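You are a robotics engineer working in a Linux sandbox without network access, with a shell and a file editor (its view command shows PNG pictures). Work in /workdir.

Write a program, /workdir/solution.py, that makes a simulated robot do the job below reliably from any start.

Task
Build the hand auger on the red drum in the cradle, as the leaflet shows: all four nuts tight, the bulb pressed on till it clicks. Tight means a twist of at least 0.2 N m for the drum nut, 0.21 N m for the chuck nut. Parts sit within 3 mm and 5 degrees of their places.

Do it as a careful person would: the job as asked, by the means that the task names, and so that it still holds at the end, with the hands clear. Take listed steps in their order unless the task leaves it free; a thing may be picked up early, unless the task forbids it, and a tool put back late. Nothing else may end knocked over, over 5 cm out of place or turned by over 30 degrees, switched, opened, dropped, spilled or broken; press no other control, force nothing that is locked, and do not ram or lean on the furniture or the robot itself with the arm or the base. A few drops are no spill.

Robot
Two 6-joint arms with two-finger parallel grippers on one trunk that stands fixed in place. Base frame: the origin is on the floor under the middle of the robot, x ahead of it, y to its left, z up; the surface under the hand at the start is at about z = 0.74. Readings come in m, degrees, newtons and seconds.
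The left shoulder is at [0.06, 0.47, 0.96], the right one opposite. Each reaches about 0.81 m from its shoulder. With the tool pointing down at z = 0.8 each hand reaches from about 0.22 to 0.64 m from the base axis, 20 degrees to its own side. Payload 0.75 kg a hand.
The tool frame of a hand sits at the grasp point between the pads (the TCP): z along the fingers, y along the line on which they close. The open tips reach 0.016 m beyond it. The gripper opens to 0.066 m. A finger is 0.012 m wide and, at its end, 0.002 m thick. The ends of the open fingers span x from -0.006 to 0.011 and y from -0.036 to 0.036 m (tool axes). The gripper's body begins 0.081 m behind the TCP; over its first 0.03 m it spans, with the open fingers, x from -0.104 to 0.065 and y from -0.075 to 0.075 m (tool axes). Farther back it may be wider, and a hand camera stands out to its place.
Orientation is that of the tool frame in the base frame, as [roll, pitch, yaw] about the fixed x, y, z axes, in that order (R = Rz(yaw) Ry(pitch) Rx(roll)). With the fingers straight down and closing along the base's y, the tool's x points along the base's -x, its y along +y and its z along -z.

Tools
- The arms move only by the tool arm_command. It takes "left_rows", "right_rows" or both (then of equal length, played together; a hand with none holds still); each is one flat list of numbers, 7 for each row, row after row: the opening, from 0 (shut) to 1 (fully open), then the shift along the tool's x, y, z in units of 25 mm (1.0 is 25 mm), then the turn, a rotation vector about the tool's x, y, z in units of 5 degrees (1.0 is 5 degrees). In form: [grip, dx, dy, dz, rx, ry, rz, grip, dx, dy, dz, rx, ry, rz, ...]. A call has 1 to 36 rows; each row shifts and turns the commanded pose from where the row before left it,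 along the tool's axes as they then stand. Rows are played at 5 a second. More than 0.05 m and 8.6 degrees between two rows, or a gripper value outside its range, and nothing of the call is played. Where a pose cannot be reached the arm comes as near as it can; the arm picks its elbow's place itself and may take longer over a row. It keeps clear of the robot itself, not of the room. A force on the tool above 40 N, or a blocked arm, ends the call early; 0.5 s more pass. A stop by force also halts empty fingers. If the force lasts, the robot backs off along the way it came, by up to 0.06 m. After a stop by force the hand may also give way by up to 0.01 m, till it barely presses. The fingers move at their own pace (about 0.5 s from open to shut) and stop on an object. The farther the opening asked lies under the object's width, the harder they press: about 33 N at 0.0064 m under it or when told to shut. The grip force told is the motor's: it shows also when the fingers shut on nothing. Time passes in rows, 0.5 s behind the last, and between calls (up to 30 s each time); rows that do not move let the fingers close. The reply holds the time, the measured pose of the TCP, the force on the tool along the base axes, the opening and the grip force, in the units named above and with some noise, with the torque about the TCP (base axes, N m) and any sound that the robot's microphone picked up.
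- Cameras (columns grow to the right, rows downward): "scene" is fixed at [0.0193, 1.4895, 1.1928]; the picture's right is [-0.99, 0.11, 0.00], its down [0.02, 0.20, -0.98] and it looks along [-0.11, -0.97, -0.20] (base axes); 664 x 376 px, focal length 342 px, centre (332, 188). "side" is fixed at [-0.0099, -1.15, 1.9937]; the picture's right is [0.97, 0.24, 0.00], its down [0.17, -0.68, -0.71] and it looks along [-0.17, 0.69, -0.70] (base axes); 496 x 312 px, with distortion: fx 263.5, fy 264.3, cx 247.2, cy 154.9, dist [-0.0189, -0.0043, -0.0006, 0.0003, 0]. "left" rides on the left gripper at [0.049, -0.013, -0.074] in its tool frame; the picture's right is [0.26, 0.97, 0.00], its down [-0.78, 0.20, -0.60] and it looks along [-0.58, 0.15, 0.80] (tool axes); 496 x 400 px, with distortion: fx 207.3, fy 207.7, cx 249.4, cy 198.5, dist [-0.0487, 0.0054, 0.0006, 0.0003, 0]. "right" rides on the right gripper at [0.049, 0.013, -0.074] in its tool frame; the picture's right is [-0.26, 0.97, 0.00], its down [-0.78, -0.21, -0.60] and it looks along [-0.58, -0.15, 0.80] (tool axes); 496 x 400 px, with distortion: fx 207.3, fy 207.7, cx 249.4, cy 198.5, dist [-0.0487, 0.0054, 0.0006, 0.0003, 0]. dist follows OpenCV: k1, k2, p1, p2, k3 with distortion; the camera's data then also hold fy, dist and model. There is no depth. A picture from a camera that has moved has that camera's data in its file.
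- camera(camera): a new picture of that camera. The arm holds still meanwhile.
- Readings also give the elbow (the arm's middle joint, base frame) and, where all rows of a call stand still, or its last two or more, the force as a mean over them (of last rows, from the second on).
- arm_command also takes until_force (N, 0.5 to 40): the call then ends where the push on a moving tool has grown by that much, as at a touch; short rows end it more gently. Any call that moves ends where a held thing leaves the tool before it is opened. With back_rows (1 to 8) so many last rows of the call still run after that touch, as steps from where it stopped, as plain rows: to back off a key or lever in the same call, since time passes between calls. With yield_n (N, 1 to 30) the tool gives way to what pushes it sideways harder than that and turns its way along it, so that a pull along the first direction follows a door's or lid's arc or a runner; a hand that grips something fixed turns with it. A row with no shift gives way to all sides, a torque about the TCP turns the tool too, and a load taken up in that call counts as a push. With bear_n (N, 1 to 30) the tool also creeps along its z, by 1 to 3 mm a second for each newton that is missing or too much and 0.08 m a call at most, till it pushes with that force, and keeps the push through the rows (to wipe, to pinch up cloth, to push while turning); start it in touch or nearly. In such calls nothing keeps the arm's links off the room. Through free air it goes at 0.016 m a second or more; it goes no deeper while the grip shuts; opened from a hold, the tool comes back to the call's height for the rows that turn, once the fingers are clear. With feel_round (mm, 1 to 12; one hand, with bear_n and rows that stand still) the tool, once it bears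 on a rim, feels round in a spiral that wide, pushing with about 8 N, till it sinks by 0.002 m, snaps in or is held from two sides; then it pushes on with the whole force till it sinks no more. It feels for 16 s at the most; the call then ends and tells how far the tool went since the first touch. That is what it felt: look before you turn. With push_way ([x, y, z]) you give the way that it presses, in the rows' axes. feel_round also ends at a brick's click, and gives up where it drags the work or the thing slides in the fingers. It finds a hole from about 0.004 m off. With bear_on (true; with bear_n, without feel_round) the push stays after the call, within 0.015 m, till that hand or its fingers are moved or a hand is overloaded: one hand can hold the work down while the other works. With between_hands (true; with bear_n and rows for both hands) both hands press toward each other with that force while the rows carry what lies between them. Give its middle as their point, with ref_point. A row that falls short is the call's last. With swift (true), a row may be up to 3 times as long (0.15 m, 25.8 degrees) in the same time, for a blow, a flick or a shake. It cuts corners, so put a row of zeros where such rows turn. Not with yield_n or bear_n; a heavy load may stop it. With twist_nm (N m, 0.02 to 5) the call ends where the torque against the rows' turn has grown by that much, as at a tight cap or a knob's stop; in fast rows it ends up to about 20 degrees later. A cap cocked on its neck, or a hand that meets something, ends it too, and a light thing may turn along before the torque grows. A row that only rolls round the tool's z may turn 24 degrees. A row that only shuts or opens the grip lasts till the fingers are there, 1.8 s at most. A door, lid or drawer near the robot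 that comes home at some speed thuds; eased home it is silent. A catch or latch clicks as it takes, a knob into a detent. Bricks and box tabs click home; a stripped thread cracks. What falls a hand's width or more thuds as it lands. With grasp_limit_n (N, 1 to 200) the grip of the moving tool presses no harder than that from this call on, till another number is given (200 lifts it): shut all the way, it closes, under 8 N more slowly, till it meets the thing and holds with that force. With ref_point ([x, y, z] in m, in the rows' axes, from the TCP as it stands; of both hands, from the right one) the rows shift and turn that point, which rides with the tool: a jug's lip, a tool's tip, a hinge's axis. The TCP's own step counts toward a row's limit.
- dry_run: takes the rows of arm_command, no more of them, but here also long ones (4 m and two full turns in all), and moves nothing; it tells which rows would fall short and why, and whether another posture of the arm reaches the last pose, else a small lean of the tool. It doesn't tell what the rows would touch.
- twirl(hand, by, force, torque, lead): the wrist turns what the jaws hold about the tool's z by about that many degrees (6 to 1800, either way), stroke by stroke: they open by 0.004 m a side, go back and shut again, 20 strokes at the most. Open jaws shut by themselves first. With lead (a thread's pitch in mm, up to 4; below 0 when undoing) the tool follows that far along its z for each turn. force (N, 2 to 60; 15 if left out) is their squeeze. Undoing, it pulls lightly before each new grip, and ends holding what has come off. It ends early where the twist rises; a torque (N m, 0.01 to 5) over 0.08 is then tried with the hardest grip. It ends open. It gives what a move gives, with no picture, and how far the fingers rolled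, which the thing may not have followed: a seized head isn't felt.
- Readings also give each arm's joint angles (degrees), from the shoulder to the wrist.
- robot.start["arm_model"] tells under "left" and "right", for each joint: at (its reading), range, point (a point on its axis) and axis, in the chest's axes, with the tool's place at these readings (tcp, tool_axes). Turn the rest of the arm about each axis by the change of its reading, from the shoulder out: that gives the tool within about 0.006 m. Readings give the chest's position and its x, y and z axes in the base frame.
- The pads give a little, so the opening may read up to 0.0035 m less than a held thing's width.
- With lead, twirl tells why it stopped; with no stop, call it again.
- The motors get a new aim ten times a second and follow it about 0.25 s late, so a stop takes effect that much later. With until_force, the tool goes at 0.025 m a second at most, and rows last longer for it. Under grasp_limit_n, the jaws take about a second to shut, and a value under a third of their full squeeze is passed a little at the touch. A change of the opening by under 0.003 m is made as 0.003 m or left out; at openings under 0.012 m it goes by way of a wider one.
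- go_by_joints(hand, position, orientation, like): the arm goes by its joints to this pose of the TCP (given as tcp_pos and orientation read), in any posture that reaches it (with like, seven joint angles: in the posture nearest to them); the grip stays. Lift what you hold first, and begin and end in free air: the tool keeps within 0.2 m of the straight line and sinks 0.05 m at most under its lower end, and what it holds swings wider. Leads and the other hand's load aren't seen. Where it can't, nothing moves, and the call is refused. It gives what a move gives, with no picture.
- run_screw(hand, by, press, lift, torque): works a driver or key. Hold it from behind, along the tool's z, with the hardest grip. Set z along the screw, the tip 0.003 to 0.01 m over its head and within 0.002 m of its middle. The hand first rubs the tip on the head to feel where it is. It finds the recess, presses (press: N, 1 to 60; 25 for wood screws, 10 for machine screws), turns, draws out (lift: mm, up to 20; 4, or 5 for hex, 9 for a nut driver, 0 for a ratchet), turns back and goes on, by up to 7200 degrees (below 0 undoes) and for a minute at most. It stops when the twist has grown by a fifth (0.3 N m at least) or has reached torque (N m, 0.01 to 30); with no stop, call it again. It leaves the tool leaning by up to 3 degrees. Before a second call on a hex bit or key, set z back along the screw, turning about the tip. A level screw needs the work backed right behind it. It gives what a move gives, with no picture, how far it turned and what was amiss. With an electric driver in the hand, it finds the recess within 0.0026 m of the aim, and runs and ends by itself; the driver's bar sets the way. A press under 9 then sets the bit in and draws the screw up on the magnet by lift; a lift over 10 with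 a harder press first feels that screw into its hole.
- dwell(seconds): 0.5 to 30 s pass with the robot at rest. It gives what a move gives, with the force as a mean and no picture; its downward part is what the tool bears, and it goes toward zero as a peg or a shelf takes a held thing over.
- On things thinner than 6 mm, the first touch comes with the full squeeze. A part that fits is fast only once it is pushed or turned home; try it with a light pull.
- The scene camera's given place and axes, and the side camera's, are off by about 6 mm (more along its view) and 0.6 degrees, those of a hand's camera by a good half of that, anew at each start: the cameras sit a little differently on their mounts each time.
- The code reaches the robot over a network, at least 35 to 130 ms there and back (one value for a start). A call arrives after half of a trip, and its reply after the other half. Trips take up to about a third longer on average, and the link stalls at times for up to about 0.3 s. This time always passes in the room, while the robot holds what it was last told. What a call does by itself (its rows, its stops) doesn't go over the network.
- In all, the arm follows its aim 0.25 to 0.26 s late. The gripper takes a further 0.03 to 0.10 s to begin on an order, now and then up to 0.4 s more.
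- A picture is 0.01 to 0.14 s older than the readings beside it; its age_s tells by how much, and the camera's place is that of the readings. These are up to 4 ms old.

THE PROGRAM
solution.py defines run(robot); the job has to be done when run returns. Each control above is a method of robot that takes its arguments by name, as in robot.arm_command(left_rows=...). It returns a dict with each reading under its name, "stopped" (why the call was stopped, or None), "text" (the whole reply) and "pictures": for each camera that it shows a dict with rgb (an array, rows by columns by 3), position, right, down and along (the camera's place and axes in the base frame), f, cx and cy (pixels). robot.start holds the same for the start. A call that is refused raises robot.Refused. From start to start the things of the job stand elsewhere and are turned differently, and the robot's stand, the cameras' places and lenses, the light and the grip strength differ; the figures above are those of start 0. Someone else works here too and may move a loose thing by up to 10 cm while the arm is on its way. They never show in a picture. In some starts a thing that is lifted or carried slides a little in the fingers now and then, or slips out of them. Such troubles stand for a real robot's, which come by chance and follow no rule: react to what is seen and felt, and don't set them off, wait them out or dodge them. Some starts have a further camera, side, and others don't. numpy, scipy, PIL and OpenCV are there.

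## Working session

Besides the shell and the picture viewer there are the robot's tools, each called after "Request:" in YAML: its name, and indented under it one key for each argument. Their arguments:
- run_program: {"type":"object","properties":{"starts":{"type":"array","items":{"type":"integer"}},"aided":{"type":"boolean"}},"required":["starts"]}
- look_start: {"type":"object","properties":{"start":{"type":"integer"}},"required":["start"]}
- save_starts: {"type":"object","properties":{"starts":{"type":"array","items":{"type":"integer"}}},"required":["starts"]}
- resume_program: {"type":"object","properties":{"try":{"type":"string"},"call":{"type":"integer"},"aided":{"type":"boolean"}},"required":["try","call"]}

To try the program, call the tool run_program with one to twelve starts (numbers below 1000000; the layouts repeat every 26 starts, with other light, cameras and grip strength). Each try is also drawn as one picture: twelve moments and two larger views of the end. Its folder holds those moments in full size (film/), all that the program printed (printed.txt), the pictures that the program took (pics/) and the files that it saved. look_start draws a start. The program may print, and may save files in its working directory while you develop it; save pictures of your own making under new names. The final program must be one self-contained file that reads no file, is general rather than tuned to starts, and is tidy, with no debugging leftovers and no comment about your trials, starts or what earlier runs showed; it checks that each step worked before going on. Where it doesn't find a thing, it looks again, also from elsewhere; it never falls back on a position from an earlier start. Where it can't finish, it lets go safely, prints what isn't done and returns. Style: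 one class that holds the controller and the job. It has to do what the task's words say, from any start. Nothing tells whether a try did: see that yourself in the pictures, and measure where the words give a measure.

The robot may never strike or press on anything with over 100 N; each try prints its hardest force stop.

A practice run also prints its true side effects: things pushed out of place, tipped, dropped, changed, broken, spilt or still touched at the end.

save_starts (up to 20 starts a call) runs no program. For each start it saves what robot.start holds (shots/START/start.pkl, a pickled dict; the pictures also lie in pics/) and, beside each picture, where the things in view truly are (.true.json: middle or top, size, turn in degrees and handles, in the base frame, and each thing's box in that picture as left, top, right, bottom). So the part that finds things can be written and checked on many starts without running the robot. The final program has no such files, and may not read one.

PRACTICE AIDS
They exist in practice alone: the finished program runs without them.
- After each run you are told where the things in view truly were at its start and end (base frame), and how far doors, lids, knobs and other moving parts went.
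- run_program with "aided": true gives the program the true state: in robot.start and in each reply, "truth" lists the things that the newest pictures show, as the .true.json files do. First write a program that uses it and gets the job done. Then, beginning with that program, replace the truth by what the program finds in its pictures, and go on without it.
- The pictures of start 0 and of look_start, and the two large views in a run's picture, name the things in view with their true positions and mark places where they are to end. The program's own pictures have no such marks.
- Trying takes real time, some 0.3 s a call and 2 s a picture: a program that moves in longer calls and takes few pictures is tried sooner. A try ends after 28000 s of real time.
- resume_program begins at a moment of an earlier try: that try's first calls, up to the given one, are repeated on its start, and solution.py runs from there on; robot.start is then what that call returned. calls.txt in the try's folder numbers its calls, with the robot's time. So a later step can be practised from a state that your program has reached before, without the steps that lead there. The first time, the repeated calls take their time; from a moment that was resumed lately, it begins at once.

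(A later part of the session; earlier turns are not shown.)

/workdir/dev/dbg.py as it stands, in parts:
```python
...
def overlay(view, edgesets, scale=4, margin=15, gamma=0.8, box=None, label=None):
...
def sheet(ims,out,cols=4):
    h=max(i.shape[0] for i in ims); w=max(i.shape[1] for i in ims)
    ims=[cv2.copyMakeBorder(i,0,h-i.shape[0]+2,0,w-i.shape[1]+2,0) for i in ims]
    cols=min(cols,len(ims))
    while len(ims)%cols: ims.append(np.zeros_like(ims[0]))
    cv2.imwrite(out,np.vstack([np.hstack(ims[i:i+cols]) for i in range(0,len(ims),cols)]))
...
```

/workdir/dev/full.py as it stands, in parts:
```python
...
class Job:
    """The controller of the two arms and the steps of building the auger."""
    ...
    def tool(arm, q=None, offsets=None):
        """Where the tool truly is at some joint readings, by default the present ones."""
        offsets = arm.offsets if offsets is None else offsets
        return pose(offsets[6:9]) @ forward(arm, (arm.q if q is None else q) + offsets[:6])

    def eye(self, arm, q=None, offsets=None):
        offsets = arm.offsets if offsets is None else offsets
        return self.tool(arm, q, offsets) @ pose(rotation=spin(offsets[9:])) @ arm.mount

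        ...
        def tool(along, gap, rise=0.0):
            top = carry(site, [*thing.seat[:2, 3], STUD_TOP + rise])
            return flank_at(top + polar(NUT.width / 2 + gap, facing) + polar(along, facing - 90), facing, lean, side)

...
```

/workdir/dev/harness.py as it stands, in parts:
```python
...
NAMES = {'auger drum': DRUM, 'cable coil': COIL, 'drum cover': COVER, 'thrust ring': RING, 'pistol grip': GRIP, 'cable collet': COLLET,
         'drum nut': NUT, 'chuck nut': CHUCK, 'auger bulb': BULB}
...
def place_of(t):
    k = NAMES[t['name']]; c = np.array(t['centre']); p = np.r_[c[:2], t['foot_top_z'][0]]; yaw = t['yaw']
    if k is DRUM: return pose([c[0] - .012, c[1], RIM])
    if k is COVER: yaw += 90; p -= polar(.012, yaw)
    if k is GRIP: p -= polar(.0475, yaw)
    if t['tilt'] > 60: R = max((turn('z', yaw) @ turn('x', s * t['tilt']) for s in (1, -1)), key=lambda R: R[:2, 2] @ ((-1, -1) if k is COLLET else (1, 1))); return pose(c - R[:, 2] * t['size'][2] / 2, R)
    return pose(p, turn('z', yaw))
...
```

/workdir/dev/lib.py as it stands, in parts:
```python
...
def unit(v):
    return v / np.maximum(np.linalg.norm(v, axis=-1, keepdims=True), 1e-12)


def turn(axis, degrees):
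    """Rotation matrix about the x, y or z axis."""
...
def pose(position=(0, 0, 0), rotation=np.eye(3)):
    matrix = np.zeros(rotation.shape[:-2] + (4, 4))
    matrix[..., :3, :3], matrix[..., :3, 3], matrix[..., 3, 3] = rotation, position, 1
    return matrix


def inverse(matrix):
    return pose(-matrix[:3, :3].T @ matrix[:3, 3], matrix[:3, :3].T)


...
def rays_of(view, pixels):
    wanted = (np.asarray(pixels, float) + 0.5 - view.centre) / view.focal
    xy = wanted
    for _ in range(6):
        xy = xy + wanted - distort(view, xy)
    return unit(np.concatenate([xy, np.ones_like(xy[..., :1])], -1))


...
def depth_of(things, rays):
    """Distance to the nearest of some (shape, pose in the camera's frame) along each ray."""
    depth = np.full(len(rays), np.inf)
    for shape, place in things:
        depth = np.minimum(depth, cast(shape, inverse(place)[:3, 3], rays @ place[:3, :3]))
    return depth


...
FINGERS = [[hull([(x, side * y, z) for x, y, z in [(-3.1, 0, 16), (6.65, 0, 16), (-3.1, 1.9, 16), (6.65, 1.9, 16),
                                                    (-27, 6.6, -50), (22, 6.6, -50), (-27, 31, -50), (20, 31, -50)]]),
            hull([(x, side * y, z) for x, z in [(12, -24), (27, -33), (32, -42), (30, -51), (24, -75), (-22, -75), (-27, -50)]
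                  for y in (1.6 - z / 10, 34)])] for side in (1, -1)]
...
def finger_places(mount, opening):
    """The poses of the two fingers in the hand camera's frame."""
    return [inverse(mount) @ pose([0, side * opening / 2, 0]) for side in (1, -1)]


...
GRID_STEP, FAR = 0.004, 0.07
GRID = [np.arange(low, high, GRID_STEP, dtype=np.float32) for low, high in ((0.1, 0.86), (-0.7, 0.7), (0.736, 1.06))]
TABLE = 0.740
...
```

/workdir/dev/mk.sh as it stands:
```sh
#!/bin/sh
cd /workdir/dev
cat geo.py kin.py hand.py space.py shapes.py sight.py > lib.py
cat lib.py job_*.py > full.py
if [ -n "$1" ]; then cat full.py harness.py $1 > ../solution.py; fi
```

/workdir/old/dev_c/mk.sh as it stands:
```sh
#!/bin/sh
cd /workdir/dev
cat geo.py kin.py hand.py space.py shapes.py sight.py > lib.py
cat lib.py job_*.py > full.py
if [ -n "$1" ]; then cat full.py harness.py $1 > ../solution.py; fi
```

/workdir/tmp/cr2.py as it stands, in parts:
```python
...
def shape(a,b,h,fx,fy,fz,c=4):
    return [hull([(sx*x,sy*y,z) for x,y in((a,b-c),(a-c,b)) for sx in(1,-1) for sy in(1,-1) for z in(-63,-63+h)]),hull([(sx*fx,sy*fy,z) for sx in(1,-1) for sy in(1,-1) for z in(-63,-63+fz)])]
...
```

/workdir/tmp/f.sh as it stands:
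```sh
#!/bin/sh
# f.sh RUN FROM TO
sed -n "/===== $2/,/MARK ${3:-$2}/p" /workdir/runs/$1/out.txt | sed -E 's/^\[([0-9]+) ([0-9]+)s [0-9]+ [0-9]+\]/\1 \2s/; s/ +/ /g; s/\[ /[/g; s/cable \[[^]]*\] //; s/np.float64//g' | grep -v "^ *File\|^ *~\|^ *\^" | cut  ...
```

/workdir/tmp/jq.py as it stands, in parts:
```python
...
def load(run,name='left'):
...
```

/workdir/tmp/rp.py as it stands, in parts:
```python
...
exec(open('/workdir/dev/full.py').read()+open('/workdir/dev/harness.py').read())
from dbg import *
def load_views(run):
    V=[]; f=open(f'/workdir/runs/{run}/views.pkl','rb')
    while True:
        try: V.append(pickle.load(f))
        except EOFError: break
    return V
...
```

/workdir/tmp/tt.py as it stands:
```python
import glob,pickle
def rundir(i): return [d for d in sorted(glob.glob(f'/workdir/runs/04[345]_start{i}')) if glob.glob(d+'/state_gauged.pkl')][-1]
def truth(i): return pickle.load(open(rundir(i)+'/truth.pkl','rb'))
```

```bash
cd /workdir; for s in 15 16 18; do echo "#### $s"; tmp/f.sh 047_start$s collet press 220 | grep -v "refine\|grasp\|find\|MARK\|result None\|plan c\|plan b\|bring" | sed -E 's/inspect .*seat/seat/; s/, \[0.9[0-9]*, [01].[0-9]*\]\)//' | sed -n '/===== screw/,$p' | awk '/stroke/{n++} {print}' | tail -42; done
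```

```text
#### 15
835 1479s seat 110.7 ([0.474, 0.1, 0.933], 20.0, 0
844 1492s stroke [0.2 0.15 0.16 0.11 0.25 0.16] open 0.0311
847 1498s seat 110.6 ([0.474, 0.1, 0.933], 20.0, 0
853 1508s stroke [0.2 0.14 0.15 0.07] open 0.0265
856 1513s seat 110.6 ([0.474, 0.1, 0.933], 20.0, 0
864 1524s stroke [0.07 0.16 0.19 0.19 0.21 0.21] open 0.0311
867 1530s seat 110.7 ([0.474, 0.1, 0.933], 20.0, 0
872 1537s stroke [0.19 0.2 0.39] open 0.0294
875 1541s seat 110.7 ([0.474, 0.1, 0.933], 20.0, 0
875 1541s result 0.3886860902978841
875 1541s ===== probec
875 1541s plan pinch 0.52 left 0 [-102. -192.]
879 1552s seat 110.8 ([0.474, 0.1, 0.933], 20.0, 0
916 1589s PROBE chuck 22.8 
 q6 [0. 3. 6. 9. 12. 15. 18. 21. 24. 26. 30. 33. 36. 39. 42. 45. 48. 51. 54. 57. 59. 63. 66. 69. 72. 75. 78. 81. 84. 87.] 
 tq [0.22 0.26 0.28 0.29 0.24 0.18 0.23 0.2 0.25 0.34 0.2 0.24 0.3 0.23 0.25 0.17 0.16 0.25 0.27 0.33 0.25 0.19 0.3 0.31 0.26 0.22 0.23 0.26 0.31 0.24] 
 op [30.8 31.1 31.1 31.1 31.1 31.1 31.1 30.8 30.8 30.8 30.8 30.8 31.1 31.1 31.1 31.1 31.1 30.8 30.8 30.8 30.8 30.8 31.1 31.1 31.1 31.1 31.1 30.8 30.8 30.8]
926 1599s back [-0.05 0.02 -0.02 -0.04 -0.01 0.03 -0.02 0.01] ([0.474, 0.099, 0.933], 19.0, 0 ([0.488, 0.099, 0.787], -92.0, 0, [0.752, 0.822])
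960 1632s PROBE chuck 22.8 
 q6 [0. 3. 6. 8. 12. 15. 18. 21. 24. 26. 30. 33. 36. 39. 42. 45. 48. 51. 54. 57. 60. 63. 65. 68. 71. 75. 77. 81. 84. 87.] 
 tq [0.17 0.26 0.3 0.3 0.23 0.19 0.26 0.22 0.3 0.38 0.25 0.25 0.3 0.31 0.3 0.14 0.21 0.15 0.25 0.25 0.27 0.29 0.31 0.34 0.29 0.3 0.29 0.36 0.2 0.28] 
 op [30.8 30.8 31.1 31.1 31.1 31.1 31.1 30.8 30.8 30.8 30.8 30.8 31.1 31.1 31.1 31.1 31.1 30.8 30.8 30.8 30.8 30.8 30.8 30.8 30.8 30.6 30.6 30.6 30.1 29.9]
970 1642s back [-0.05 -0.05 0. 0.01 -0.03 -0.02 -0.01 -0.01] ([0.474, 0.1, 0.933], 19.0, 0 ([0.487, 0.1, 0.787], -91.0, 0, [0.752, 0.822])
 [971] stopped: the arm has no room for the strokes
971 1672s TWIRL ['fingers rolled: 63.0', 'strokes: 4']
972 1672s after ([0.474, 0.1, 0.933], 19.0, 0 ([0.488, 0.099, 0.787], -92.0, 0, [0.752, 0.822])
Traceback (most recent call last):
<run_path>.Trouble: a straight way is out of reach
972 1672s ===== bulb
992 1711s inspect [0.3 -1. 1.2] [0. -0.1 -2.1] part [0. 0. -0.1] [0.1 -0.1 -0. ] wit [1. -0.2 -1.1] [0.77 0.44 0.65 0.88 0.41 0.81]
999 1720s lower [0.6 -0.6 2.4] -> [-0. -0. -1.5] foot z 173.6 F [-9.4, 7.5, -3.6]
1000 1722s push 3 [0.3 -0.3 3.8] [-3.9, 4.1, 3.3] []
1001 1724s push 5 [0.8 -0.6 3.7] [0.8, -0.9, -0.6] []
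1005 1728s ===== press
1010 1740s seat 168.2 ([0.475, 0.099, 0.995], 122.0, 0
1014 1746s push 4 [0.1 -0.5 -0.8] [10.8, -7.9, 11.5] []
 [1015] heard: snap
1015 1748s push 7 [-0.2 -0.3 0.7] [-0.2, 0.6, 17.9] ['heard: snap']
#### 16
465 891s stroke [-0.07 -0.06 -0.2 -0.19 -0.2 ] open 0.0309
468 898s seat 113.4 ([0.526, 0.05, 0.936], -55.0, 0
475 908s stroke [-0.07 -0.12 -0.19 -0.25 -0.18] open 0.0308
478 915s seat 113.1 ([0.526, 0.05, 0.936], -133.0, 0
485 924s stroke [-0.15 -0.14 -0.16 -0.32 -0.23] open 0.0308
488 932s seat 112.9 ([0.526, 0.05, 0.935], 149.0, 0
495 940s stroke [-0.08 -0.14 -0.32 -0.28 -0.2 ] open 0.0308
498 948s seat 112.6 ([0.526, 0.05, 0.935], 72.0, 0
505 957s stroke [-0.19 -0.14 -0.24 -0.29 -0.25] open 0.0308
508 964s seat 112.2 ([0.526, 0.05, 0.935], -6.0, 0
516 974s stroke [-0.1 -0.11 -0.17 -0.15 -0.12] open 0.0309
519 982s seat 111.9 ([0.526, 0.05, 0.934], -83.0, 0
526 990s stroke [-0.09 -0.07 -0.07 -0.11 -0.16] open 0.0304
529 997s seat 111.6 ([0.526, 0.05, 0.934], -161.0, 0
537 1008s stroke [-0.2 -0.23 -0.19 -0.22 -0.17] open 0.0308
540 1015s seat 111.2 ([0.526, 0.05, 0.934], 121.0, 0
547 1024s stroke [-0.14 -0.2 -0.11 -0.22 -0.23] open 0.0308
550 1031s seat 110.9 ([0.526, 0.05, 0.933], 43.0, 0
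557 1040s stroke [-0.14 -0.17 -0.21 -0.29 -0.21] open 0.0308
560 1048s seat 110.5 ([0.526, 0.05, 0.933], -35.0, 0
568 1057s stroke [-0.29 -0.18 -0.21 -0.23 -0.13] open 0.0309
571 1065s seat 110.2 ([0.526, 0.05, 0.933], -112.0, 0
578 1074s stroke [0.08 0.19 0.18 0.08 0.16] open 0.0309
581 1081s seat 110.2 ([0.526, 0.05, 0.933], -136.0, 0
588 1090s stroke [0.16 0.27 0.21 0.24 0.2 ] open 0.0309
591 1098s seat 110.1 ([0.526, 0.05, 0.933], -138.0, 0
598 1107s stroke [0.08 0.23 0.15 0.32 0.06] open 0.0309
601 1114s seat 110.3 ([0.526, 0.05, 0.933], -140.0, 0
601 1114s result 0.32424173974558257
601 1114s ===== probec
601 1114s plan pinch inf
601 1114s ===== bulb
617 1146s inspect [-0.1 -0.8 2.2] [-0.5 0.3 -2.4] part [-0. 0.1 0.6] [0.1 -0.3 -0.1] wit [0.1 1.8 0. ] [0.9 0.15 0.82 0.79 0.58 0.78]
625 1157s lower [0.3 0.1 -0.2] -> [-0.2 1.4 -2. ] foot z 175.2 F [3.7, -3.6, 6.4]
626 1158s push 3 [0.2 0.7 4.6] [5.7, -4.0, 10.0] []
627 1160s push 5 [0.5 0.4 4.4] [1.7, -2.0, 2.2] []
631 1165s ===== press
636 1175s seat 167.2 ([0.525, 0.049, 0.995], 53.0, 0
638 1178s push 4 [0.2 -0.4 -1.5] [13.6, -12.6, 13.4] []
639 1180s push 7 [0.9 -0.9 -0.8] [-5.4, 5.1, 11.2] []
 [640] heard: snap
640 1182s push 10 [0.6 -1.1 0.3] [3.2, -4.2, 17.3] ['heard: snap']
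#### 18
576 1127s seat 113.1 ([0.475, 0.149, 0.936], 15.0, 0
589 1146s stroke [-0.02 0.02 -0.01 0.02 -0.02 -0.05 0. -0.03 0.03 0.01] open 0.0309
592 1154s seat 112.5 ([0.475, 0.149, 0.935], -164.0, 0
604 1172s stroke [-0. -0. 0.01 -0.03 -0.04 -0.04 0. -0. -0.03 -0.01] open 0.0309
607 1181s seat 111.7 ([0.476, 0.149, 0.934], 17.0, 0
620 1200s stroke [-0.02 -0.01 -0.03 -0.03 -0.03 0.05 -0.03 -0.01 -0.03 0. ] open 0.0309
623 1209s seat 111.0 ([0.475, 0.149, 0.933], -162.0, 0
636 1227s stroke [-0.01 -0.02 -0.01 -0.03 -0.02 0.01 -0.05 0. 0.04 0.28] open 0.0306
639 1236s seat 110.2 ([0.475, 0.149, 0.933], 19.0, 0
650 1254s stroke [0.23 0.25 0.29 0.33 0.16 0.29 0.21 0.44] open 0.0309
653 1261s seat 110.3 ([0.476, 0.149, 0.933], 11.0, 0
653 1261s result 0.43946774933570815
653 1261s ===== probec
653 1261s plan pinch 0.21 left 0 [-35. -125.]
657 1273s seat 110.3 ([0.476, 0.149, 0.933], 11.0, 0
695 1311s PROBE chuck 29.9 
 q6 [0. 3. 6. 9. 12. 14. 18. 21. 24. 27. 30. 33. 36. 39. 42. 45. 47. 51. 53. 56. 60. 63. 66. 69. 72. 75. 77. 81. 84. 86.] 
 tq [0.26 0.31 0.29 0.3 0.29 0.43 0.27 0.36 0.41 0.4 0.31 0.22 0.24 0.29 0.39 0.38 0.32 0.33 0.33 0.4 0.35 0.29 0.24 0.29 0.36 0.32 0.42 0.33 0.38 0.44] 
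 op [30.9 30.9 30.9 30.9 30.6 30.6 30.9 30.9 30.9 30.9 30.9 30.9 30.9 30.9 30.6 30.6 30.3 30.9 30.9 30.9 30.9 30.9 30.9 30.9 30.9 30.6 30.6 30.9 30.9 30.9]
705 1321s back [0.03 0.04 -0.01 -0.05 -0.03 -0.04 -0.01 0.01] ([0.476, 0.149, 0.933], 6.0, 0 ([0.488, 0.149, 0.787], -92.0, 0, [0.752, 0.822])
739 1354s PROBE chuck 29.7 
 q6 [0. 3. 6. 9. 12. 15. 18. 21. 24. 26. 30. 33. 36. 39. 42. 45. 48. 51. 54. 57. 59. 62. 66. 69. 71. 75. 78. 80. 84. 85.] 
 tq [0.38 0.32 0.22 0.3 0.3 0.37 0.39 0.27 0.33 0.4 0.36 0.35 0.29 0.27 0.26 0.37 0.35 0.34 0.31 0.44 0.49 0.51 0.37 0.38 0.4 0.2 0.33 0.37 0.3 0.68] 
 op [30.9 30.9 30.9 30.9 30.9 30.9 30.6 30.6 30.9 30.9 30.9 30.9 30.9 30.9 30.9 30.9 30.6 30.6 30.6 30.9 30.9 30.9 30.6 30.6 30.6 30.3 30. 29.7 29.4 29.4]
749 1365s back [-0.02 -0.04 -0.01 0. -0.01 -0.03 -0.04 -0.05] ([0.476, 0.149, 0.933], 3.0, 0 ([0.487, 0.149, 0.787], -92.0, 0, [0.752, 0.822])
 [750] stopped: the arm has no room for the strokes
750 1398s TWIRL ['fingers rolled: 164.0', 'strokes: 5']
751 1398s after ([0.475, 0.149, 0.933], 2.0, 0 ([0.487, 0.149, 0.787], -92.0, 0, [0.752, 0.822])
752 1400s ===== bulb
772 1451s inspect [1.4 -1.3 1.7] [-0.1 0.3 -0.9] part [0.1 -0. -0.1] [-0. -0.1 0. ] wit [0.9 -1.5 0. ] [0.9 0.38 0.65 0.86 0.46 0.67]
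779 1460s lower [0.3 -0.7 -0.4] -> [-0.4 0.8 -2.8] foot z 175.5 F [1.9, -1.5, 7.4]
782 1461s inspect [1.2 -1.2 1.4] [-0.1 0.4 -0.9] part [0.2 -0. -0.4] [-0.1 0.4 0. ] wit [0.8 -1.3 -0.6] [0.85 0.31 0.67 0.84 0.48 0.67]
785 1466s lower [-0.2 -0.2 -0. ] -> [-1. 0.6 -3.4] foot z 175.9 F [0.3, 0.0, 5.6]
788 1467s inspect [1. -1.1 1.6] [-0.1 0.3 -0.8] part [0.6 0.1 -0.9] [0. 0.9 -0. ] wit [0.4 -1.2 -0.2] [0.86 0.1 0.69 0.83 0.43 0.67]
795 1477s lower [-0.4 0.1 -0.4] -> [0.7 0.5 0.3] foot z 172.3 F [1.2, -1.8, 4.5]
796 1478s push 3 [1.2 0.4 3. ] [0.4, -2.8, 4.4] []
797 1480s push 5 [1.4 -0.4 4.1] [9.4, -8.8, 5.8] []
801 1485s ===== press
806 1499s seat 166.6 ([0.474, 0.149, 0.995], -52.0, 0
809 1504s push 4 [-2.2 -0.7 -1.1] [-8.7, 6.7, 8.4] []
 [810] heard: snap
810 1505s push 7 [-0.9 0. -0.1] [5.4, -4.7, 17.3] ['heard: snap']
```

```bash
cd /workdir; F="grep -v refine\|find\|MARK\|result.None\|TypeError\|way.=\|try:\|Traceback"; echo "## 6"; tmp/f.sh 047_start6 cover | $F | cut -c1-190; echo "## 0"; tmp/f.sh 047_start0 start0 roll0 | $F | cut -c1-190;  tmp/f.sh 047_start0 screw | $F | cut -c1-190; echo "## 5"; tmp/f.sh 047_start5 screw | $F | cut -c1-190; grep -h "stopped" runs/047_start{0,16}/out.txt | cut -c1-110
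```

```text
## 6
78 141s ===== cover
80 145s plan cover [409.3 375.5 741.1] left cost 0.6 hold 0 tilt 45 az -160 direct
88 161s grasp [-3.5 -0.7 -0.5] [-0.47 4.55 0.52] 0.25 open 0.0189 33.4 lean [-4.65 -0.59] true 0
91 174s grasp [0.9 0. 0.2] [0.67 9.64 -1.83] 0.26 open 0.0189 33.4 lean [4.68 8.23] true 5
91 174s bring az 50 q [-50. 29. 55. 46. 102. -95.] turned -120
93 177s inspect [0. 0. 0.] [0. 0. 0.] part [0.7 0.5 0.6] [-0.1 0.5 -0. ] [0. 0. 0.22]
110 204s lower [0.1 0.3 -0.2] -> [-1. -1.2 -0.9] foot z 75.9 F [-0.3, -0.6, 4.7]
113 210s lower [0.1 0.3 -0.2] -> [-2.1 -1. 1.6] foot z 28.4 F [0.5, 0.5, 3.9]
114 210s inspect [0.2 0.4 -0.8] [-0.1 -0. -0. ] part [0.6 0. -0.9] [-0.2 -0.1 0.2] [0. 0.85 0.3 ]
120 218s lower [-1.4 0.5 -4.8] -> [-1.2 0.7 -17.5] foot z 27.3 F [-8.5, 5.5, 14.5]
122 219s inspect [0.4 0.4 -1.1] [-0.1 0. -0. ] part [0.7 0.2 -0.4] [0.2 0.1 -0.2] [0. 0.9 0.32]
128 227s lower [-0.9 1.3 -4.3] -> [-1. 1.2 -17.2] foot z 26.7 F [-1.4, -8.6, 24.4]
130 228s inspect [0.4 0.4 -1. ] [-0.1 0. 0. ] part [0.5 -0.1 0.4] [0.1 0.9 -0.2] [0. 0.84 0.31]
136 236s lower [-1.6 1.8 -3.4] -> [-1.6 1.1 -16.3] foot z 25.8 F [-2.3, -7.0, 25.0]
138 237s inspect [0.5 0.5 -1.3] [-0.1 0. -0. ] part [0.2 0. -0. ] [0. 1.1 -0.1] [0. 0.93 0.31]
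144 245s lower [-0.5 0.7 -3.3] -> [-0.6 0.5 -16.2] foot z 25.4 F [-13.5, 5.7, 29.4]
146 246s inspect [0.7 0.5 -1.1] [-0.1 0. 0. ] part [0.3 0.1 -0.1] [0.3 0.3 -0.4] [0. 0.81 0.3 ]
152 255s lower [-1.6 2.1 -3.4] -> [-2.1 1. -16. ] foot z 25.4 F [-1.0, -8.8, 30.6]
154 256s inspect [0.7 0.6 -1.2] [-0.1 0. 0. ] part [0.3 -0. -0.3] [0.1 0.2 -0.1] [0. 0.86 0.33]
 [160] stopped: stopped in row 6 (left hand): the force on the tool passed its limit at 40 N (the readings are from after the stop); the commanded pose is now the mea
160 264s lower [-0.1 0. -2.6] -> [-0.3 0.2 -16.2] foot z 25.5 F [-1.8, 1.1, 1.1]
162 265s inspect [0.4 0.4 -0.9] [-0.1 0. 0. ] part [0.5 0.1 -0.1] [0.1 0.3 -0.2] [0. 0.83 0.32]
168 273s lower [-1.4 2.8 -3.9] -> [-1.5 2.5 -16.3] foot z 25.9 F [2.3, -4.4, 5.7]
170 275s inspect [0.3 0.6 -1. ] [-0.1 -0. -0. ] part [0.2 0. 0.1] [0.1 0.2 -0.2] [0. 0.81 0.31]
176 283s lower [-1. 0.4 -3.1] -> [-1.3 0.2 -15.7] foot z 25.2 F [-1.4, -2.9, 12.5]
 tool = self.dock(arm, witness, seat, 0.0205, 0.01, turning=(0.5, 0.5, 1.5))
 raise Trouble(f'the {thing.kind.name} does not go on')
<run_path>.Trouble: the cover does not go on
 attempt(j,'cover',j.seat_cover,cover)
 tool = self.dock(arm, witness, seat, 0.0205, 0.01, turning=(0.5, 0.5, 1.5))
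 raise Trouble(f'the {thing.kind.name} does not go on')
<run_path>.Trouble: the cover does not go on
176 283s end
## 0
128 216s ===== start0
131 225s plan nut [322.8 -44.1 740.9] right cost 4.58 hold 0 tilt 35 az -175 ('via', array([300., 60., 740.]), array([0., 0., 1.]))
139 239s grasp [-0. 0.2 -0.4] [0.04 0.08 -0.03] 0.46 open 0.0233 32.7 lean [0.13 0.19] true 0
141 243s grasp [0.3 0.1 -0.6] [0.02 -0.09 -0.01] 0.88 open 0.0233 33.7 lean [-0.3 -0.26] true 0
141 243s bring az -215 q [54. 58. 51. 36. 76. -103.] turned -165
145 250s lower [-0.1 0.5 -0.5] -> [-1.7 -4. -8.7] foot z -61.7 F [-5.1, -9.4, 8.5]
151 263s plan nut [303.4 66.9 739.7] left cost 1.89 hold 0 tilt 35 az 90 direct
161 279s grasp [0. 0. -0.4] [-0.03 0.37 0.02] 0.82 open 0.0238 33.3 lean [0.38 -0.58] true 1
164 292s grasp [0.2 -0.1 -0.5] [0. 0.32 -0. ] 0.7 open 0.0238 32.8 lean [-0.2 0.39] true 1
164 292s bring az -80 q [-24. 57. 40. -35. 64. 64.] turned 25
166 293s inspect [2.7 -0.7 1.8] [-0.2 -0.1 -0.1] part [0.1 -0. -0.3] [0. 0.1 -0. ] [0.62 0. 0.77]
173 303s lower [0.2 0.2 0.8] -> [0.5 0.8 -2.1] foot z 11.4 F [-18.9, 9.4, 4.6]
176 306s ===== roll0
176 306s plan roll left [50.22 48. 1. ]
 site = self.inspect(arm, part=thing).site
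 f = super().inspect(arm, witness, part); x = f.x
 found = result if found is None or result.scores[0] > found.scores[0] else found
IndexError: list index out of range
405 783s ===== screw
405 783s plan pinch 9.97 right 50 [75. 36.]
 self.travel(arm, hand_at(middle + UP * HOVER, PAD, azimuths[0], tilt))
 raise Trouble('a place is out of reach')
<run_path>.Trouble: a place is out of reach
 attempt(j,'screw',j.screw_chuck,chuck)
 self.travel(arm, hand_at(middle + UP * HOVER, PAD, azimuths[0], tilt))
 raise Trouble('a place is out of reach')
<run_path>.Trouble: a place is out of reach
405 783s end
## 5
413 804s ===== screw
413 804s plan pinch 8.66 right 50 [93. 45.]
 self.travel(arm, hand_at(middle + UP * HOVER, PAD, azimuths[0], tilt))
 raise Trouble('a place is out of reach')
<run_path>.Trouble: a place is out of reach
 attempt(j,'screw',j.screw_chuck,chuck)
 self.travel(arm, hand_at(middle + UP * HOVER, PAD, azimuths[0], tilt))
 raise Trouble('a place is out of reach')
<run_path>.Trouble: a place is out of reach
413 804s end
  [285] stopped: stopped in row 17 (right hand): the force on the tool passed its limit at 58 N (the readings 
  [286] stopped: stopped in row 7 (right hand): the force on the tool passed its limit at 45 N (the readings a
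  [287] stopped: stopped in row 7 (right hand): the force on the tool passed its limit at 43 N (the readings a
  [288] stopped: stopped in row 6 (right hand): the force on the tool passed its limit at 41 N (the readings a
  [289] stopped: stopped in row 7 (right hand): the force on the tool passed its limit at 49 N (the readings a
  [217] stopped: stopped in row 7 (right hand): the force on the tool passed its limit at 40 N (the readings a
```

```bash
cd /workdir; tmp/f.sh 047_start6 cover | head -8 | cut -c1-190; tmp/f.sh 047_start0 roll2 | cut -c1-190;  tmp/f.sh 047_start16 roll0 | cut -c1-190; python3 - <<'EOF'
import pickle,numpy as np
L=pickle.load(open('/workdir/runs/047_start0/log.pkl','rb'))
for c in L[279:292]:
    r=c['r']; print(c['n'],c['name'],len(c['kw'].get('right_rows',[]))//7,r.get('right_tcp_pos'),r.get('right_orientation'),r.get('right_joint angles'),r.get('right_force'))
EOF
cat > tmp/a2.py <<'EOF'
exec(open('/workdir/tmp/rp.py').read())
ims=[]
for run,a,b in(('047_start6',79,93),('047_start0',177,180),('047_start0',280,292)):
    for v in load_views(run):
        if a<=v.n<=b: ims.append(overlay(v,[],.7,label=f'{run} {v.n} {v.tag}'))
sheet(ims,'/workdir/tmp/v.png',4)
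EOF
python3 tmp/a2.py
```

```text
78 141s ===== cover
80 145s find cover moved [52. -29. 0.]
80 145s refine [-3.3 -0.5 1.1] lean [-0.01 0.21] [0.89] err [0.2 0.2 0.4]
80 145s plan cover [409.3 375.5 741.1] left cost 0.6 hold 0 tilt 45 az -160 direct
82 155s refine [2.2 -0.1 2. ] lean [-0.03 0.4 ] [0.85] err [0.2 0.2 0.2]
84 156s refine [-0.1 -0. -0.3] lean [0.02 0.4 ] [0.84 0.84] err [0.1 0.1 0.1]
88 161s grasp [-3.5 -0.7 -0.5] [-0.47 4.55 0.52] 0.25 open 0.0189 33.4 lean [-4.65 -0.59] true 0
91 174s grasp [0.9 0. 0.2] [0.67 9.64 -1.83] 0.26 open 0.0189 33.4 lean [4.68 8.23] true 5
274 544s ===== roll2
274 544s plan roll right [-159.78 48. -1. ]
276 549s inspect [-1.2 0.9 0.3] [0.1 -0.2 0.2] part [-0. 0. 1.3] [-0. 0. 0.] [0.79 0. 0.89] seat 11.1 ([0.484, 0.028, 0.82], -120.0, 0, [0.813, 0.828])
 [285] stopped: stopped in row 17 (right hand): the force on the tool passed its limit at 58 N (the readings are from after the stop); the commanded pose is now the m
 [286] stopped: stopped in row 7 (right hand): the force on the tool passed its limit at 45 N (the readings are from after the stop); the commanded pose is now the me
 [287] stopped: stopped in row 7 (right hand): the force on the tool passed its limit at 43 N (the readings are from after the stop); the commanded pose is now the me
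 [288] stopped: stopped in row 6 (right hand): the force on the tool passed its limit at 41 N (the readings are from after the stop); the commanded pose is now the me
 [289] stopped: stopped in row 7 (right hand): the force on the tool passed its limit at 49 N (the readings are from after the stop); the commanded pose is now the me
290 608s result None
290 608s MARK roll2
172 320s ===== roll0
172 320s plan roll left [50.75 48. 1. ]
174 327s inspect [0.7 0.1 -0.6] [-0. 0.1 1. ] part [0. 0. -1.8] [0. 0. 0.] [0.2 0. 1. ] seat 8.0 ([0.609, 0.049, 0.82], 10.0, 0, [0.813, 0.828])
185 384s result None
185 384s MARK roll0
280 arm_command 33 [0.4587, 0.0157, 0.8138] [-155.4, 47.9, -68.3] [41.6, 47.1, 0.0, 80.9, 78.8, 30.2, -123.6] [10.4, 9.6, -6.8]
281 arm_command 33 [0.4597, 0.0178, 0.8159] [-155.7, 48.3, -68.5] [41.6, 47.3, 0.0, 80.2, 78.1, 30.5, -122.4] [10.8, 10.3, -6.3]
282 arm_command 33 [0.46, 0.0171, 0.8136] [-155.8, 48.2, -68.6] [41.6, 47.5, 0.0, 80.3, 78.5, 30.4, -122.8] [10.7, 8.9, -8.0]
283 arm_command 33 [0.4576, 0.0183, 0.816] [-155.8, 48.1, -68.7] [41.9, 47.0, 0.0, 80.6, 78.2, 30.1, -122.3] [11.4, 10.7, -6.8]
284 arm_command 33 [0.4571, 0.0168, 0.8158] [-155.9, 48.3, -68.8] [41.8, 46.9, 0.0, 81.0, 78.9, 30.2, -123.0] [11.1, 10.7, -7.7]
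285 arm_command 33 [0.4651, 0.0271, 0.8184] [-155.5, 47.9, -69.0] [42.2, 48.3, 0.0, 77.3, 75.0, 29.7, -118.3] [-0.8, 1.6, -1.3]
286 arm_command 34 [0.4712, 0.0141, 0.8163] [-155.3, 47.8, -68.6] [40.7, 48.0, 0.0, 78.5, 75.9, 30.8, -120.7] [-2.8, -5.9, 5.7]
287 arm_command 33 [0.471, 0.0144, 0.8157] [-155.6, 47.3, -70.0] [41.1, 47.8, 0.0, 78.8, 75.3, 29.5, -119.3] [-6.4, -10.1, 7.0]
288 arm_command 33 [0.4706, 0.0145, 0.817] [-155.5, 47.6, -68.8] [40.8, 47.9, 0.0, 78.4, 75.2, 30.7, -119.9] [-0.7, -4.5, 3.9]
289 arm_command 34 [0.4708, 0.0147, 0.8168] [-155.6, 47.4, -69.1] [40.9, 47.8, 0.0, 78.4, 74.9, 30.4, -119.4] [-5.2, -9.0, 6.1]
290 arm_command 5 [0.4603, 0.0107, 0.8552] [-154.0, 49.1, -69.0] [41.3, 41.5, 0.0, 83.6, 77.2, 29.9, -120.0] [10.1, 7.5, -6.3]
291 arm_command 26 [0.2921, -0.475, 1.0487] [179.1, 0.3, 179.9] [-2.0, -24.2, 0.0, 116.1, 0.9, 87.9, -2.0] [8.9, 1.1, 3.7]
292 arm_command 0 [0.2904, -0.4758, 1.0482] [179.2, 0.2, 179.7] [-2.2, -24.4, 0.0, 116.3, 0.8, 88.1, -2.0] [6.9, 1.0, 1.3]
```

View /workdir/tmp/v.png

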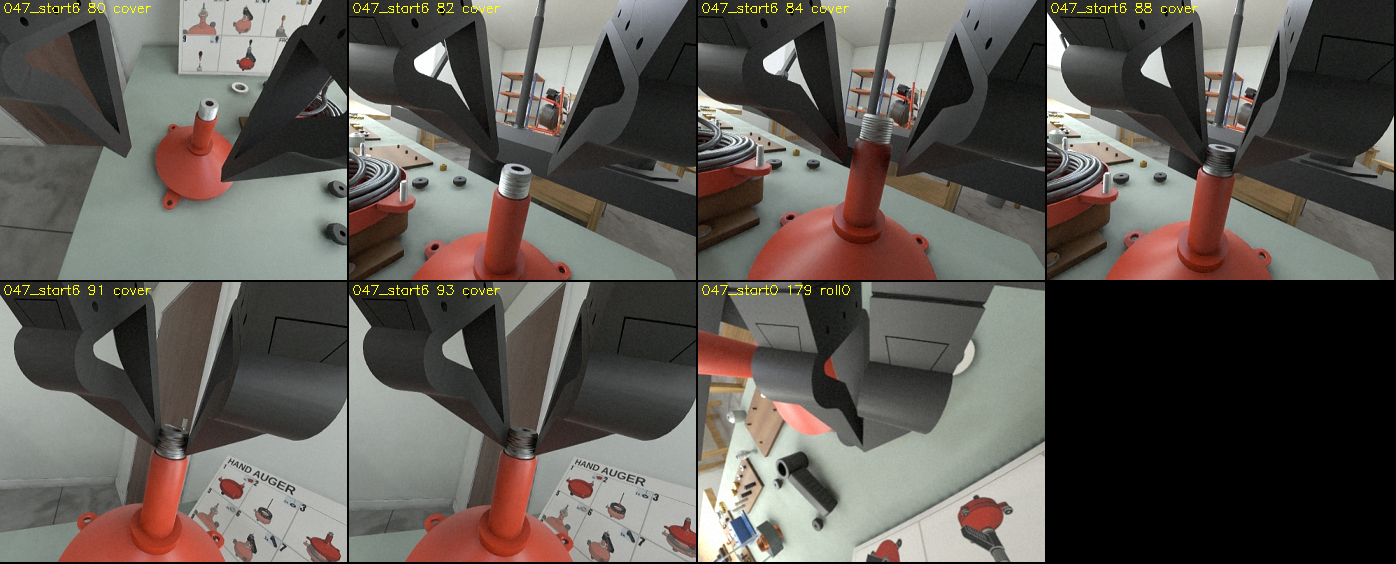

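```bash
cd /workdir; cat > tmp/a3.py <<'EOF'
exec(open('/workdir/tmp/rp.py').read())
print([(v.n,[(t['name'],t['foot_top_z'],t['tilt']) for t in v.truth if t['name']=='drum cover']) for v in load_views('047_start6') if v.n in(84,88,91)])
from tt import *
def gauged(i):
    run=rundir(i).split('/')[-1]; d=pickle.load(open(rundir(i)+'/state_gauged.pkl','rb'))[1]; V=load_views(run)
    j=Job.__new__(Job)
    for v in V:
        a=next(a for a in d['arms'] if a.name==v.arm); v.rgb=v.rgb.astype(np.float32); v.arm=a; v.pose=j.eye(a,v.q); v.mount=inverse(j.tool(a,v.q))@v.pose
        v.screens=list(zip(FINGERS,finger_places(a.mount,v.opening)))
    return V,d
V,d=gauged(12); print([(v.n,v.tag) for v in V])
sheet([overlay(v,[],.8,label=f'{v.n} {v.tag}') for v in V if v.tag not in('cam','gauge')],'/workdir/tmp/v.png',4)
EOF
python3 tmp/a3.py; sed -n '/^def gauged/,/return V,d/p' tmp/a3.py >> tmp/rp.py; sed -i 's/^from dbg import \*/from dbg import *; from tt import */' tmp/rp.py
```

```text
[(84, [('drum cover', [0.74, 0.868], 0)]), (88, [('drum cover', [0.746, 0.875], 0)]), (91, [('drum cover', [0.958, 1.103], 5)])]
[(4, 'cam'), (6, 'cam'), (8, 'cam'), (11, 'survey'), (13, 'survey'), (15, 'survey'), (17, 'survey'), (19, 'survey'), (21, 'survey'), (25, 'cam'), (27, 'cam'), (29, 'cam'), (32, 'survey'), (34, 'survey'), (36, 'survey'), (38, 'survey'), (40, 'survey'), (42, 'survey'), (44, 'gauge'), (46, 'gauge'), (48, 'gauge'), (51, 'gauge'), (53, 'gauge'), (55, 'gauge'), (57, 'gauge'), (60, 'gauge'), (62, 'gauge'), (64, 'gauge'), (66, 'gauge'), (69, 'gauge'), (71, 'gauge'), (73, 'gauge'), (75, 'gauge')]
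```

View /workdir/tmp/v.png

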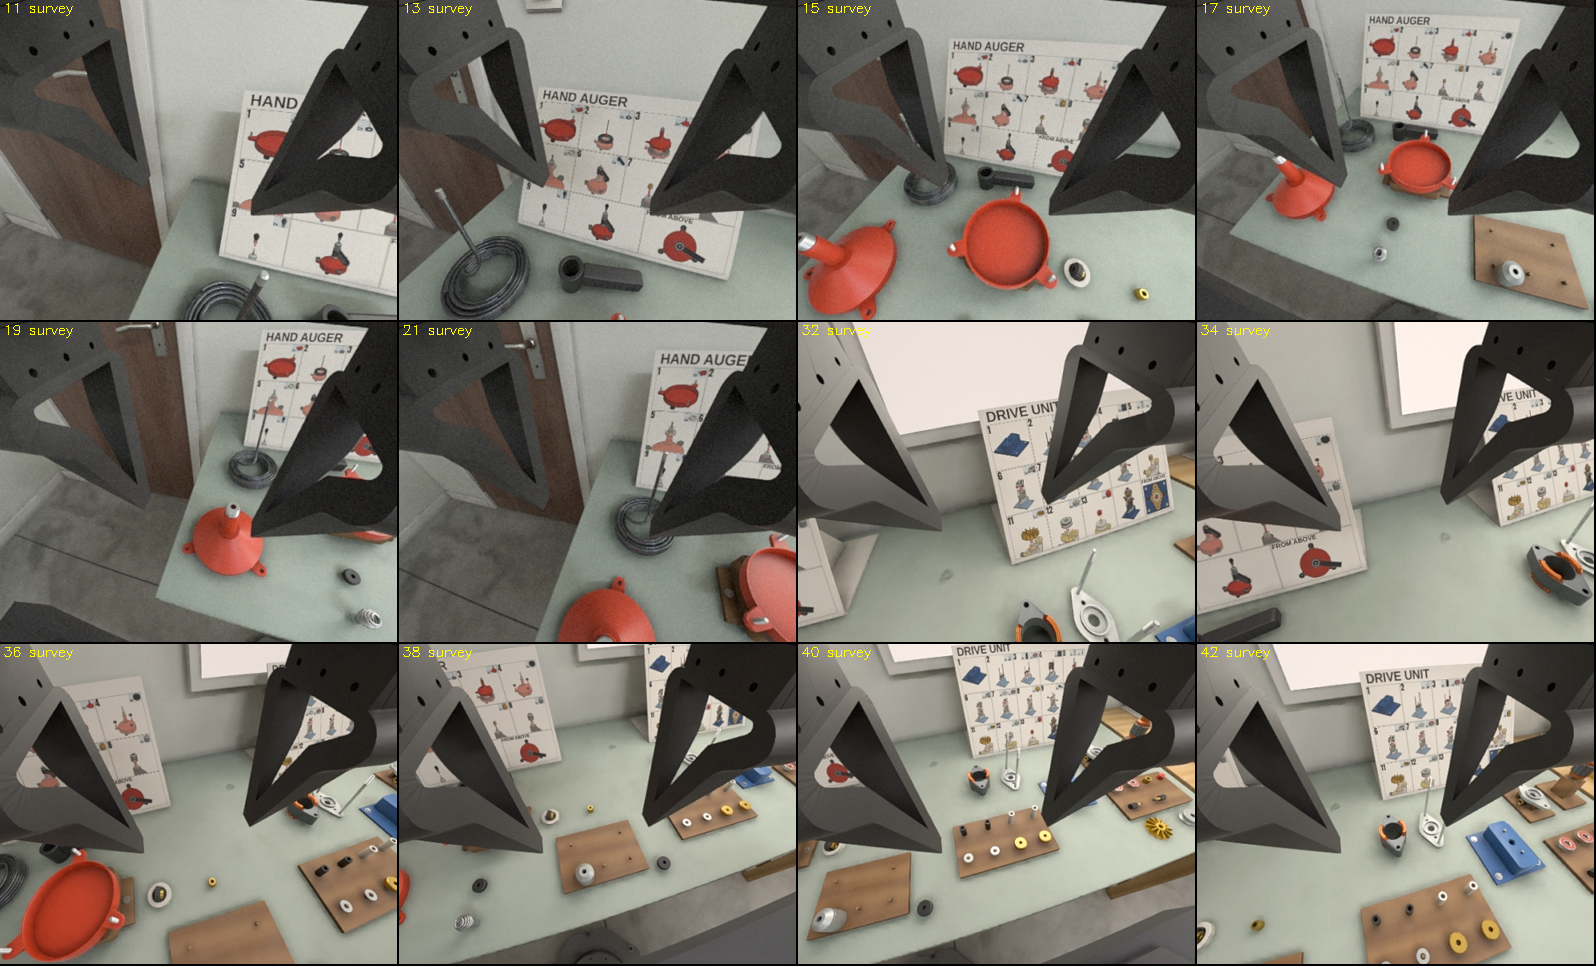

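```bash
cd /workdir; cat > tmp/a4.py <<'EOF'
exec(open('/workdir/tmp/rp.py').read())
S={}; ims=[]
px=np.stack(np.meshgrid(np.arange(0,496,2),np.arange(0,400,2)),-1).reshape(-1,2)
for i in range(26):
    V,d=gauged(i); T=truth(i); things=[(NAMES[t['name']],place_of(t)) for t in T if t['name'] in NAMES]; B=next(t for t in T if t['name']=='auger parts board'); row=[]
    for v in V:
        if v.tag!='survey' or v.n in(11,13,19,21,32,34): continue
        rays=rays_of(v,px); W=rays@v.pose[:3,:3].T; P=v.pose[:3,3]+W*((TABLE-v.pose[2,3])/W[:,2])[:,None]
        free=cv2.erode(np.isinf(depth_of(v.screens,rays)).reshape(200,248).astype(np.uint8),np.ones((9,9))).ravel()>0
        L=np.log(cv2.GaussianBlur(v.rgb,(0,0),.8)[px[:,1],px[:,0]]+6); F=np.c_[L.mean(1),L[:,0]-L[:,1],L[:,2]-L[:,1]]
        m=free&(W[:,2]<0)&(P[:,0]>.25)&(P[:,0]<.7)&(abs(P[:,1])<.4)&(px[:,1]<190); c=np.median(F[m],0)
        for _ in range(3): k=m&(np.hypot(*(F-c)[:,1:].T)<.06); c=np.median(F[k],0)
        row.append(c); G=F-c
        S.setdefault('table',[]).append(G[k][::20])
        q=(P[:,:2]-B['centre'][:2])@turn('z',B['yaw'])[:2,:2]; S.setdefault('board',[]).append(G[free&(px[:,1]<190)&(abs(q)<np.array(B['size'][:2])/2-.015).all(1)][::5])
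        for K,pl in things:
            pc=inverse(v.pose)@pl; near=np.flatnonzero(free&(px[:,1]<190)&(rays@unit(pc[:3,3])>.93)); hit=np.zeros(len(px),np.uint8); hit[near]=np.isfinite(depth_of([(K.shape,pc)],rays[near]))
            hit=cv2.erode(hit.reshape(200,248),np.ones((3,3))).ravel()>0
            if hit.sum()>2: S.setdefault(K.name,[]).append(G[hit][::max(1,hit.sum()//30)])
    row=np.array(row); print(i,row[0].round(2),row[-1].round(2),end=' | ' if i%3<2 else '\n')
print()
for k,g in S.items():
    g=np.vstack(g); print(f'{k:7s}',len(g),*[np.percentile(g[:,c],[3,15,50,85,97]).round(2) for c in range(3)])
EOF
python3 tmp/a4.py
```

```text
0 [ 5.02 -0.07 -0.09] [ 5.09 -0.08 -0.08] | 1 [ 4.99 -0.05 -0.08] [ 5.01 -0.09 -0.08] | 2 [ 5.14 -0.1  -0.06] [ 5.11 -0.07 -0.09]
3 [ 4.86 -0.09 -0.09] [ 5.03 -0.08 -0.07] | 4 [ 4.98 -0.08 -0.11] [ 5.03 -0.13 -0.07] | 5 [ 4.93 -0.04 -0.13] [ 4.94 -0.07 -0.1 ]
6 [ 5.01 -0.1  -0.06] [ 5.   -0.08 -0.08] | 7 [ 4.98 -0.08 -0.07] [ 5.06 -0.09 -0.07] | 8 [ 4.83 -0.06 -0.09] [ 4.86 -0.07 -0.08]
9 [ 5.1  -0.08 -0.07] [ 5.06 -0.07 -0.08] | 10 [ 4.15 -0.01 -0.09] [ 4.98 -0.06 -0.1 ] | 11 [ 4.93 -0.09 -0.08] [ 5.11 -0.09 -0.08]
12 [ 4.97 -0.07 -0.08] [ 5.11 -0.03 -0.11] | 13 [ 4.82 -0.07 -0.08] [ 5.15 -0.07 -0.08] | 14 [ 5.06 -0.06 -0.08] [ 5.04 -0.1  -0.06]
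15 [ 4.83 -0.09 -0.06] [ 5.13 -0.07 -0.09] | 16 [ 4.91 -0.05 -0.13] [ 5.17 -0.05 -0.11] | 17 [ 4.93 -0.07 -0.09] [ 5.06 -0.08 -0.09]
18 [ 5.07 -0.12 -0.05] [ 5.18 -0.06 -0.09] | 19 [ 4.85 -0.11 -0.07] [ 5.   -0.09 -0.08] | 20 [ 5.   -0.15 -0.04] [ 4.96 -0.06 -0.11]
21 [ 4.92 -0.07 -0.1 ] [ 5.05 -0.02 -0.05] | 22 [ 5.05 -0.08 -0.06] [ 5.2  -0.08 -0.09] | 23 [ 4.89 -0.05 -0.1 ] [ 4.97 -0.07 -0.1 ]
24 [ 4.88 -0.09 -0.09] [ 5.05 -0.09 -0.09] | 25 [ 5.04 -0.07 -0.07] [ 5.12 -0.1  -0.08] | 
table   61645 [-0.52 -0.2  -0.    0.12  0.24] [-0.02 -0.01  0.    0.01  0.02] [-0.02 -0.01  0.    0.01  0.02]
board   26215 [-0.67 -0.53 -0.38 -0.22 -0.12] [0.28 0.3  0.33 0.36 0.38] [-0.31 -0.28 -0.22 -0.18 -0.15]
coil    967 [-1.5  -1.27 -1.03 -0.72 -0.46] [-0.06  0.    0.03  0.05  0.08] [0.02 0.05 0.08 0.12 0.14]
cover   2195 [-1.09 -0.9  -0.59 -0.25  0.09] [0.74 0.9  1.07 1.2  1.33] [-0.44 -0.31 -0.19 -0.08  0.01]
ring    1387 [-0.65 -0.16  0.24  0.36  0.44] [0.03 0.06 0.08 0.08 0.13] [-0.05  0.    0.02  0.02  0.03]
grip    1695 [-2.2  -1.56 -1.22 -0.64 -0.28] [-0.04 -0.01  0.04  0.07  0.09] [-0.02  0.    0.04  0.07  0.09]
collet  529 [-1.63 -0.91 -0.63 -0.14  0.13] [0.04 0.12 0.24 0.31 0.43] [-1.11 -0.84 -0.65 -0.27 -0.06]
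nut     6476 [-1.7  -1.3  -1.   -0.61 -0.24] [-0.01  0.02  0.06  0.08  0.15] [-0.06  0.01  0.05  0.08  0.09]
drum    2392 [-1.26 -0.98 -0.74 -0.52 -0.16] [0.67 1.01 1.15 1.29 1.39] [-0.46 -0.38 -0.25 -0.15 -0.04]
chuck   2262 [-0.73 -0.44 -0.16  0.19  0.36] [-0.03 -0.01  0.03  0.05  0.09] [-0.02  0.01  0.04  0.06  0.08]
bulb    1979 [-0.79 -0.5  -0.2   0.04  0.22] [-0.02  0.02  0.05  0.06  0.08] [-0.01  0.02  0.05  0.08  0.09]
```

```bash
cd /workdir; cat > dev/scan.py <<'EOF'


# ---------------------------------------------------------------- what lies on the table

HIDDEN, BARE, WOOD, RED, BRASS, DARK, LIGHT = range(7)
MAP_STEP, BOARD = GRID_STEP / 2, 0.749
MAP = [GRID[k][0] + MAP_STEP * np.arange(2 * len(GRID[k])) for k in (0, 1)]


def label(view):
    """Sorts the pixels by their colour against the table's, which is the commonest greenish one on the table's plane."""
    logs = np.log(cv2.GaussianBlur(view.rgb, (0, 0), 0.8) + 6)
    tones = np.dstack([logs.mean(2), logs[..., 0] - logs[..., 1], logs[..., 2] - logs[..., 1]])
    rows, columns = np.mgrid[2:len(logs):4, 2:logs.shape[1]:4]
    rays = rays_of(view, np.c_[columns.ravel(), rows.ravel()])
    hidden = (np.isfinite(depth_of(view.screens, rays)) | (rays[:, 1] > 0.5)).reshape(rows.shape)
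    hidden = cv2.dilate(hidden.astype(np.uint8), np.ones((5, 5)))
    rays = rays @ view.pose[:3, :3].T
    feet = view.pose[:3, 3] + rays * (TABLE - view.pose[2, 3]) / np.minimum(rays[:, 2:], -1e-6)
    some = tones[rows, columns][(hidden == 0) & (abs(feet[:, :2] - [0.47, 0]) < [0.25, 0.5]).all(1).reshape(rows.shape)]
    table = np.array([5, -0.09, -0.09])
    for radius in (0.08, 0.05, 0.03, 0.03):
        near = some[np.linalg.norm(some[:, 1:] - table[1:], axis=1) < radius]
        table = np.median(near, 0) if len(near) > 20 else table
    light, red, blue = np.moveaxis(tones - table, 2, 0)
    rough = np.hypot(cv2.Sobel(light, -1, 1, 0), cv2.Sobel(light, -1, 0, 1)) / 8
    tint = np.hypot(*(cv2.GaussianBlur(cast, (0, 0), 1) for cast in (red, blue)))
    view.labels = np.select(
        [cv2.resize(hidden, logs.shape[1::-1], interpolation=cv2.INTER_NEAREST) > 0, red > 0.55, blue < -0.22 - 0.5 * red,
         (red > 0.17) & (blue < -0.09), light < -0.72, (red + blue > 0.05) & (red - blue < 0.12) | (tint < 0.1) & (rough > 0.08)],
        [HIDDEN, RED, BRASS, WOOD, DARK, LIGHT], BARE).astype(np.uint8)
EOF
sed -i 's/shapes.py sight.py/shapes.py sight.py scan.py/' dev/mk.sh; dev/mk.sh
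cat >> tmp/rp.py <<'EOF'
PAL=np.array([(0,0,0),(150,200,150),(60,110,160),(0,0,255),(0,230,255),(90,40,40),(255,255,255)],np.uint8)
def lab_img(v): return cv2.rotate(PAL[v.labels],cv2.ROTATE_180)
EOF
cat > tmp/a5.py <<'EOF'
exec(open('/workdir/tmp/rp.py').read())
ims=[]
for i,k in((10,2),(10,9),(20,3),(21,9),(15,8),(13,3)):
    V,d=gauged(i); v=[v for v in V if v.tag=='survey'][k]; t=time.process_time(); label(v); print(time.process_time()-t)
    ims+=[overlay(v,[],1,label=f'{i} {v.n}')[130:],lab_img(v)[130:]]
sheet(ims,'/workdir/tmp/v.png',4)
EOF
python3 tmp/a5.py
```

```text
0.04089347099999996
0.03605936299999968
0.034329814999999986
0.03251414600000002
0.04299347200000003
0.04058036900000017
```

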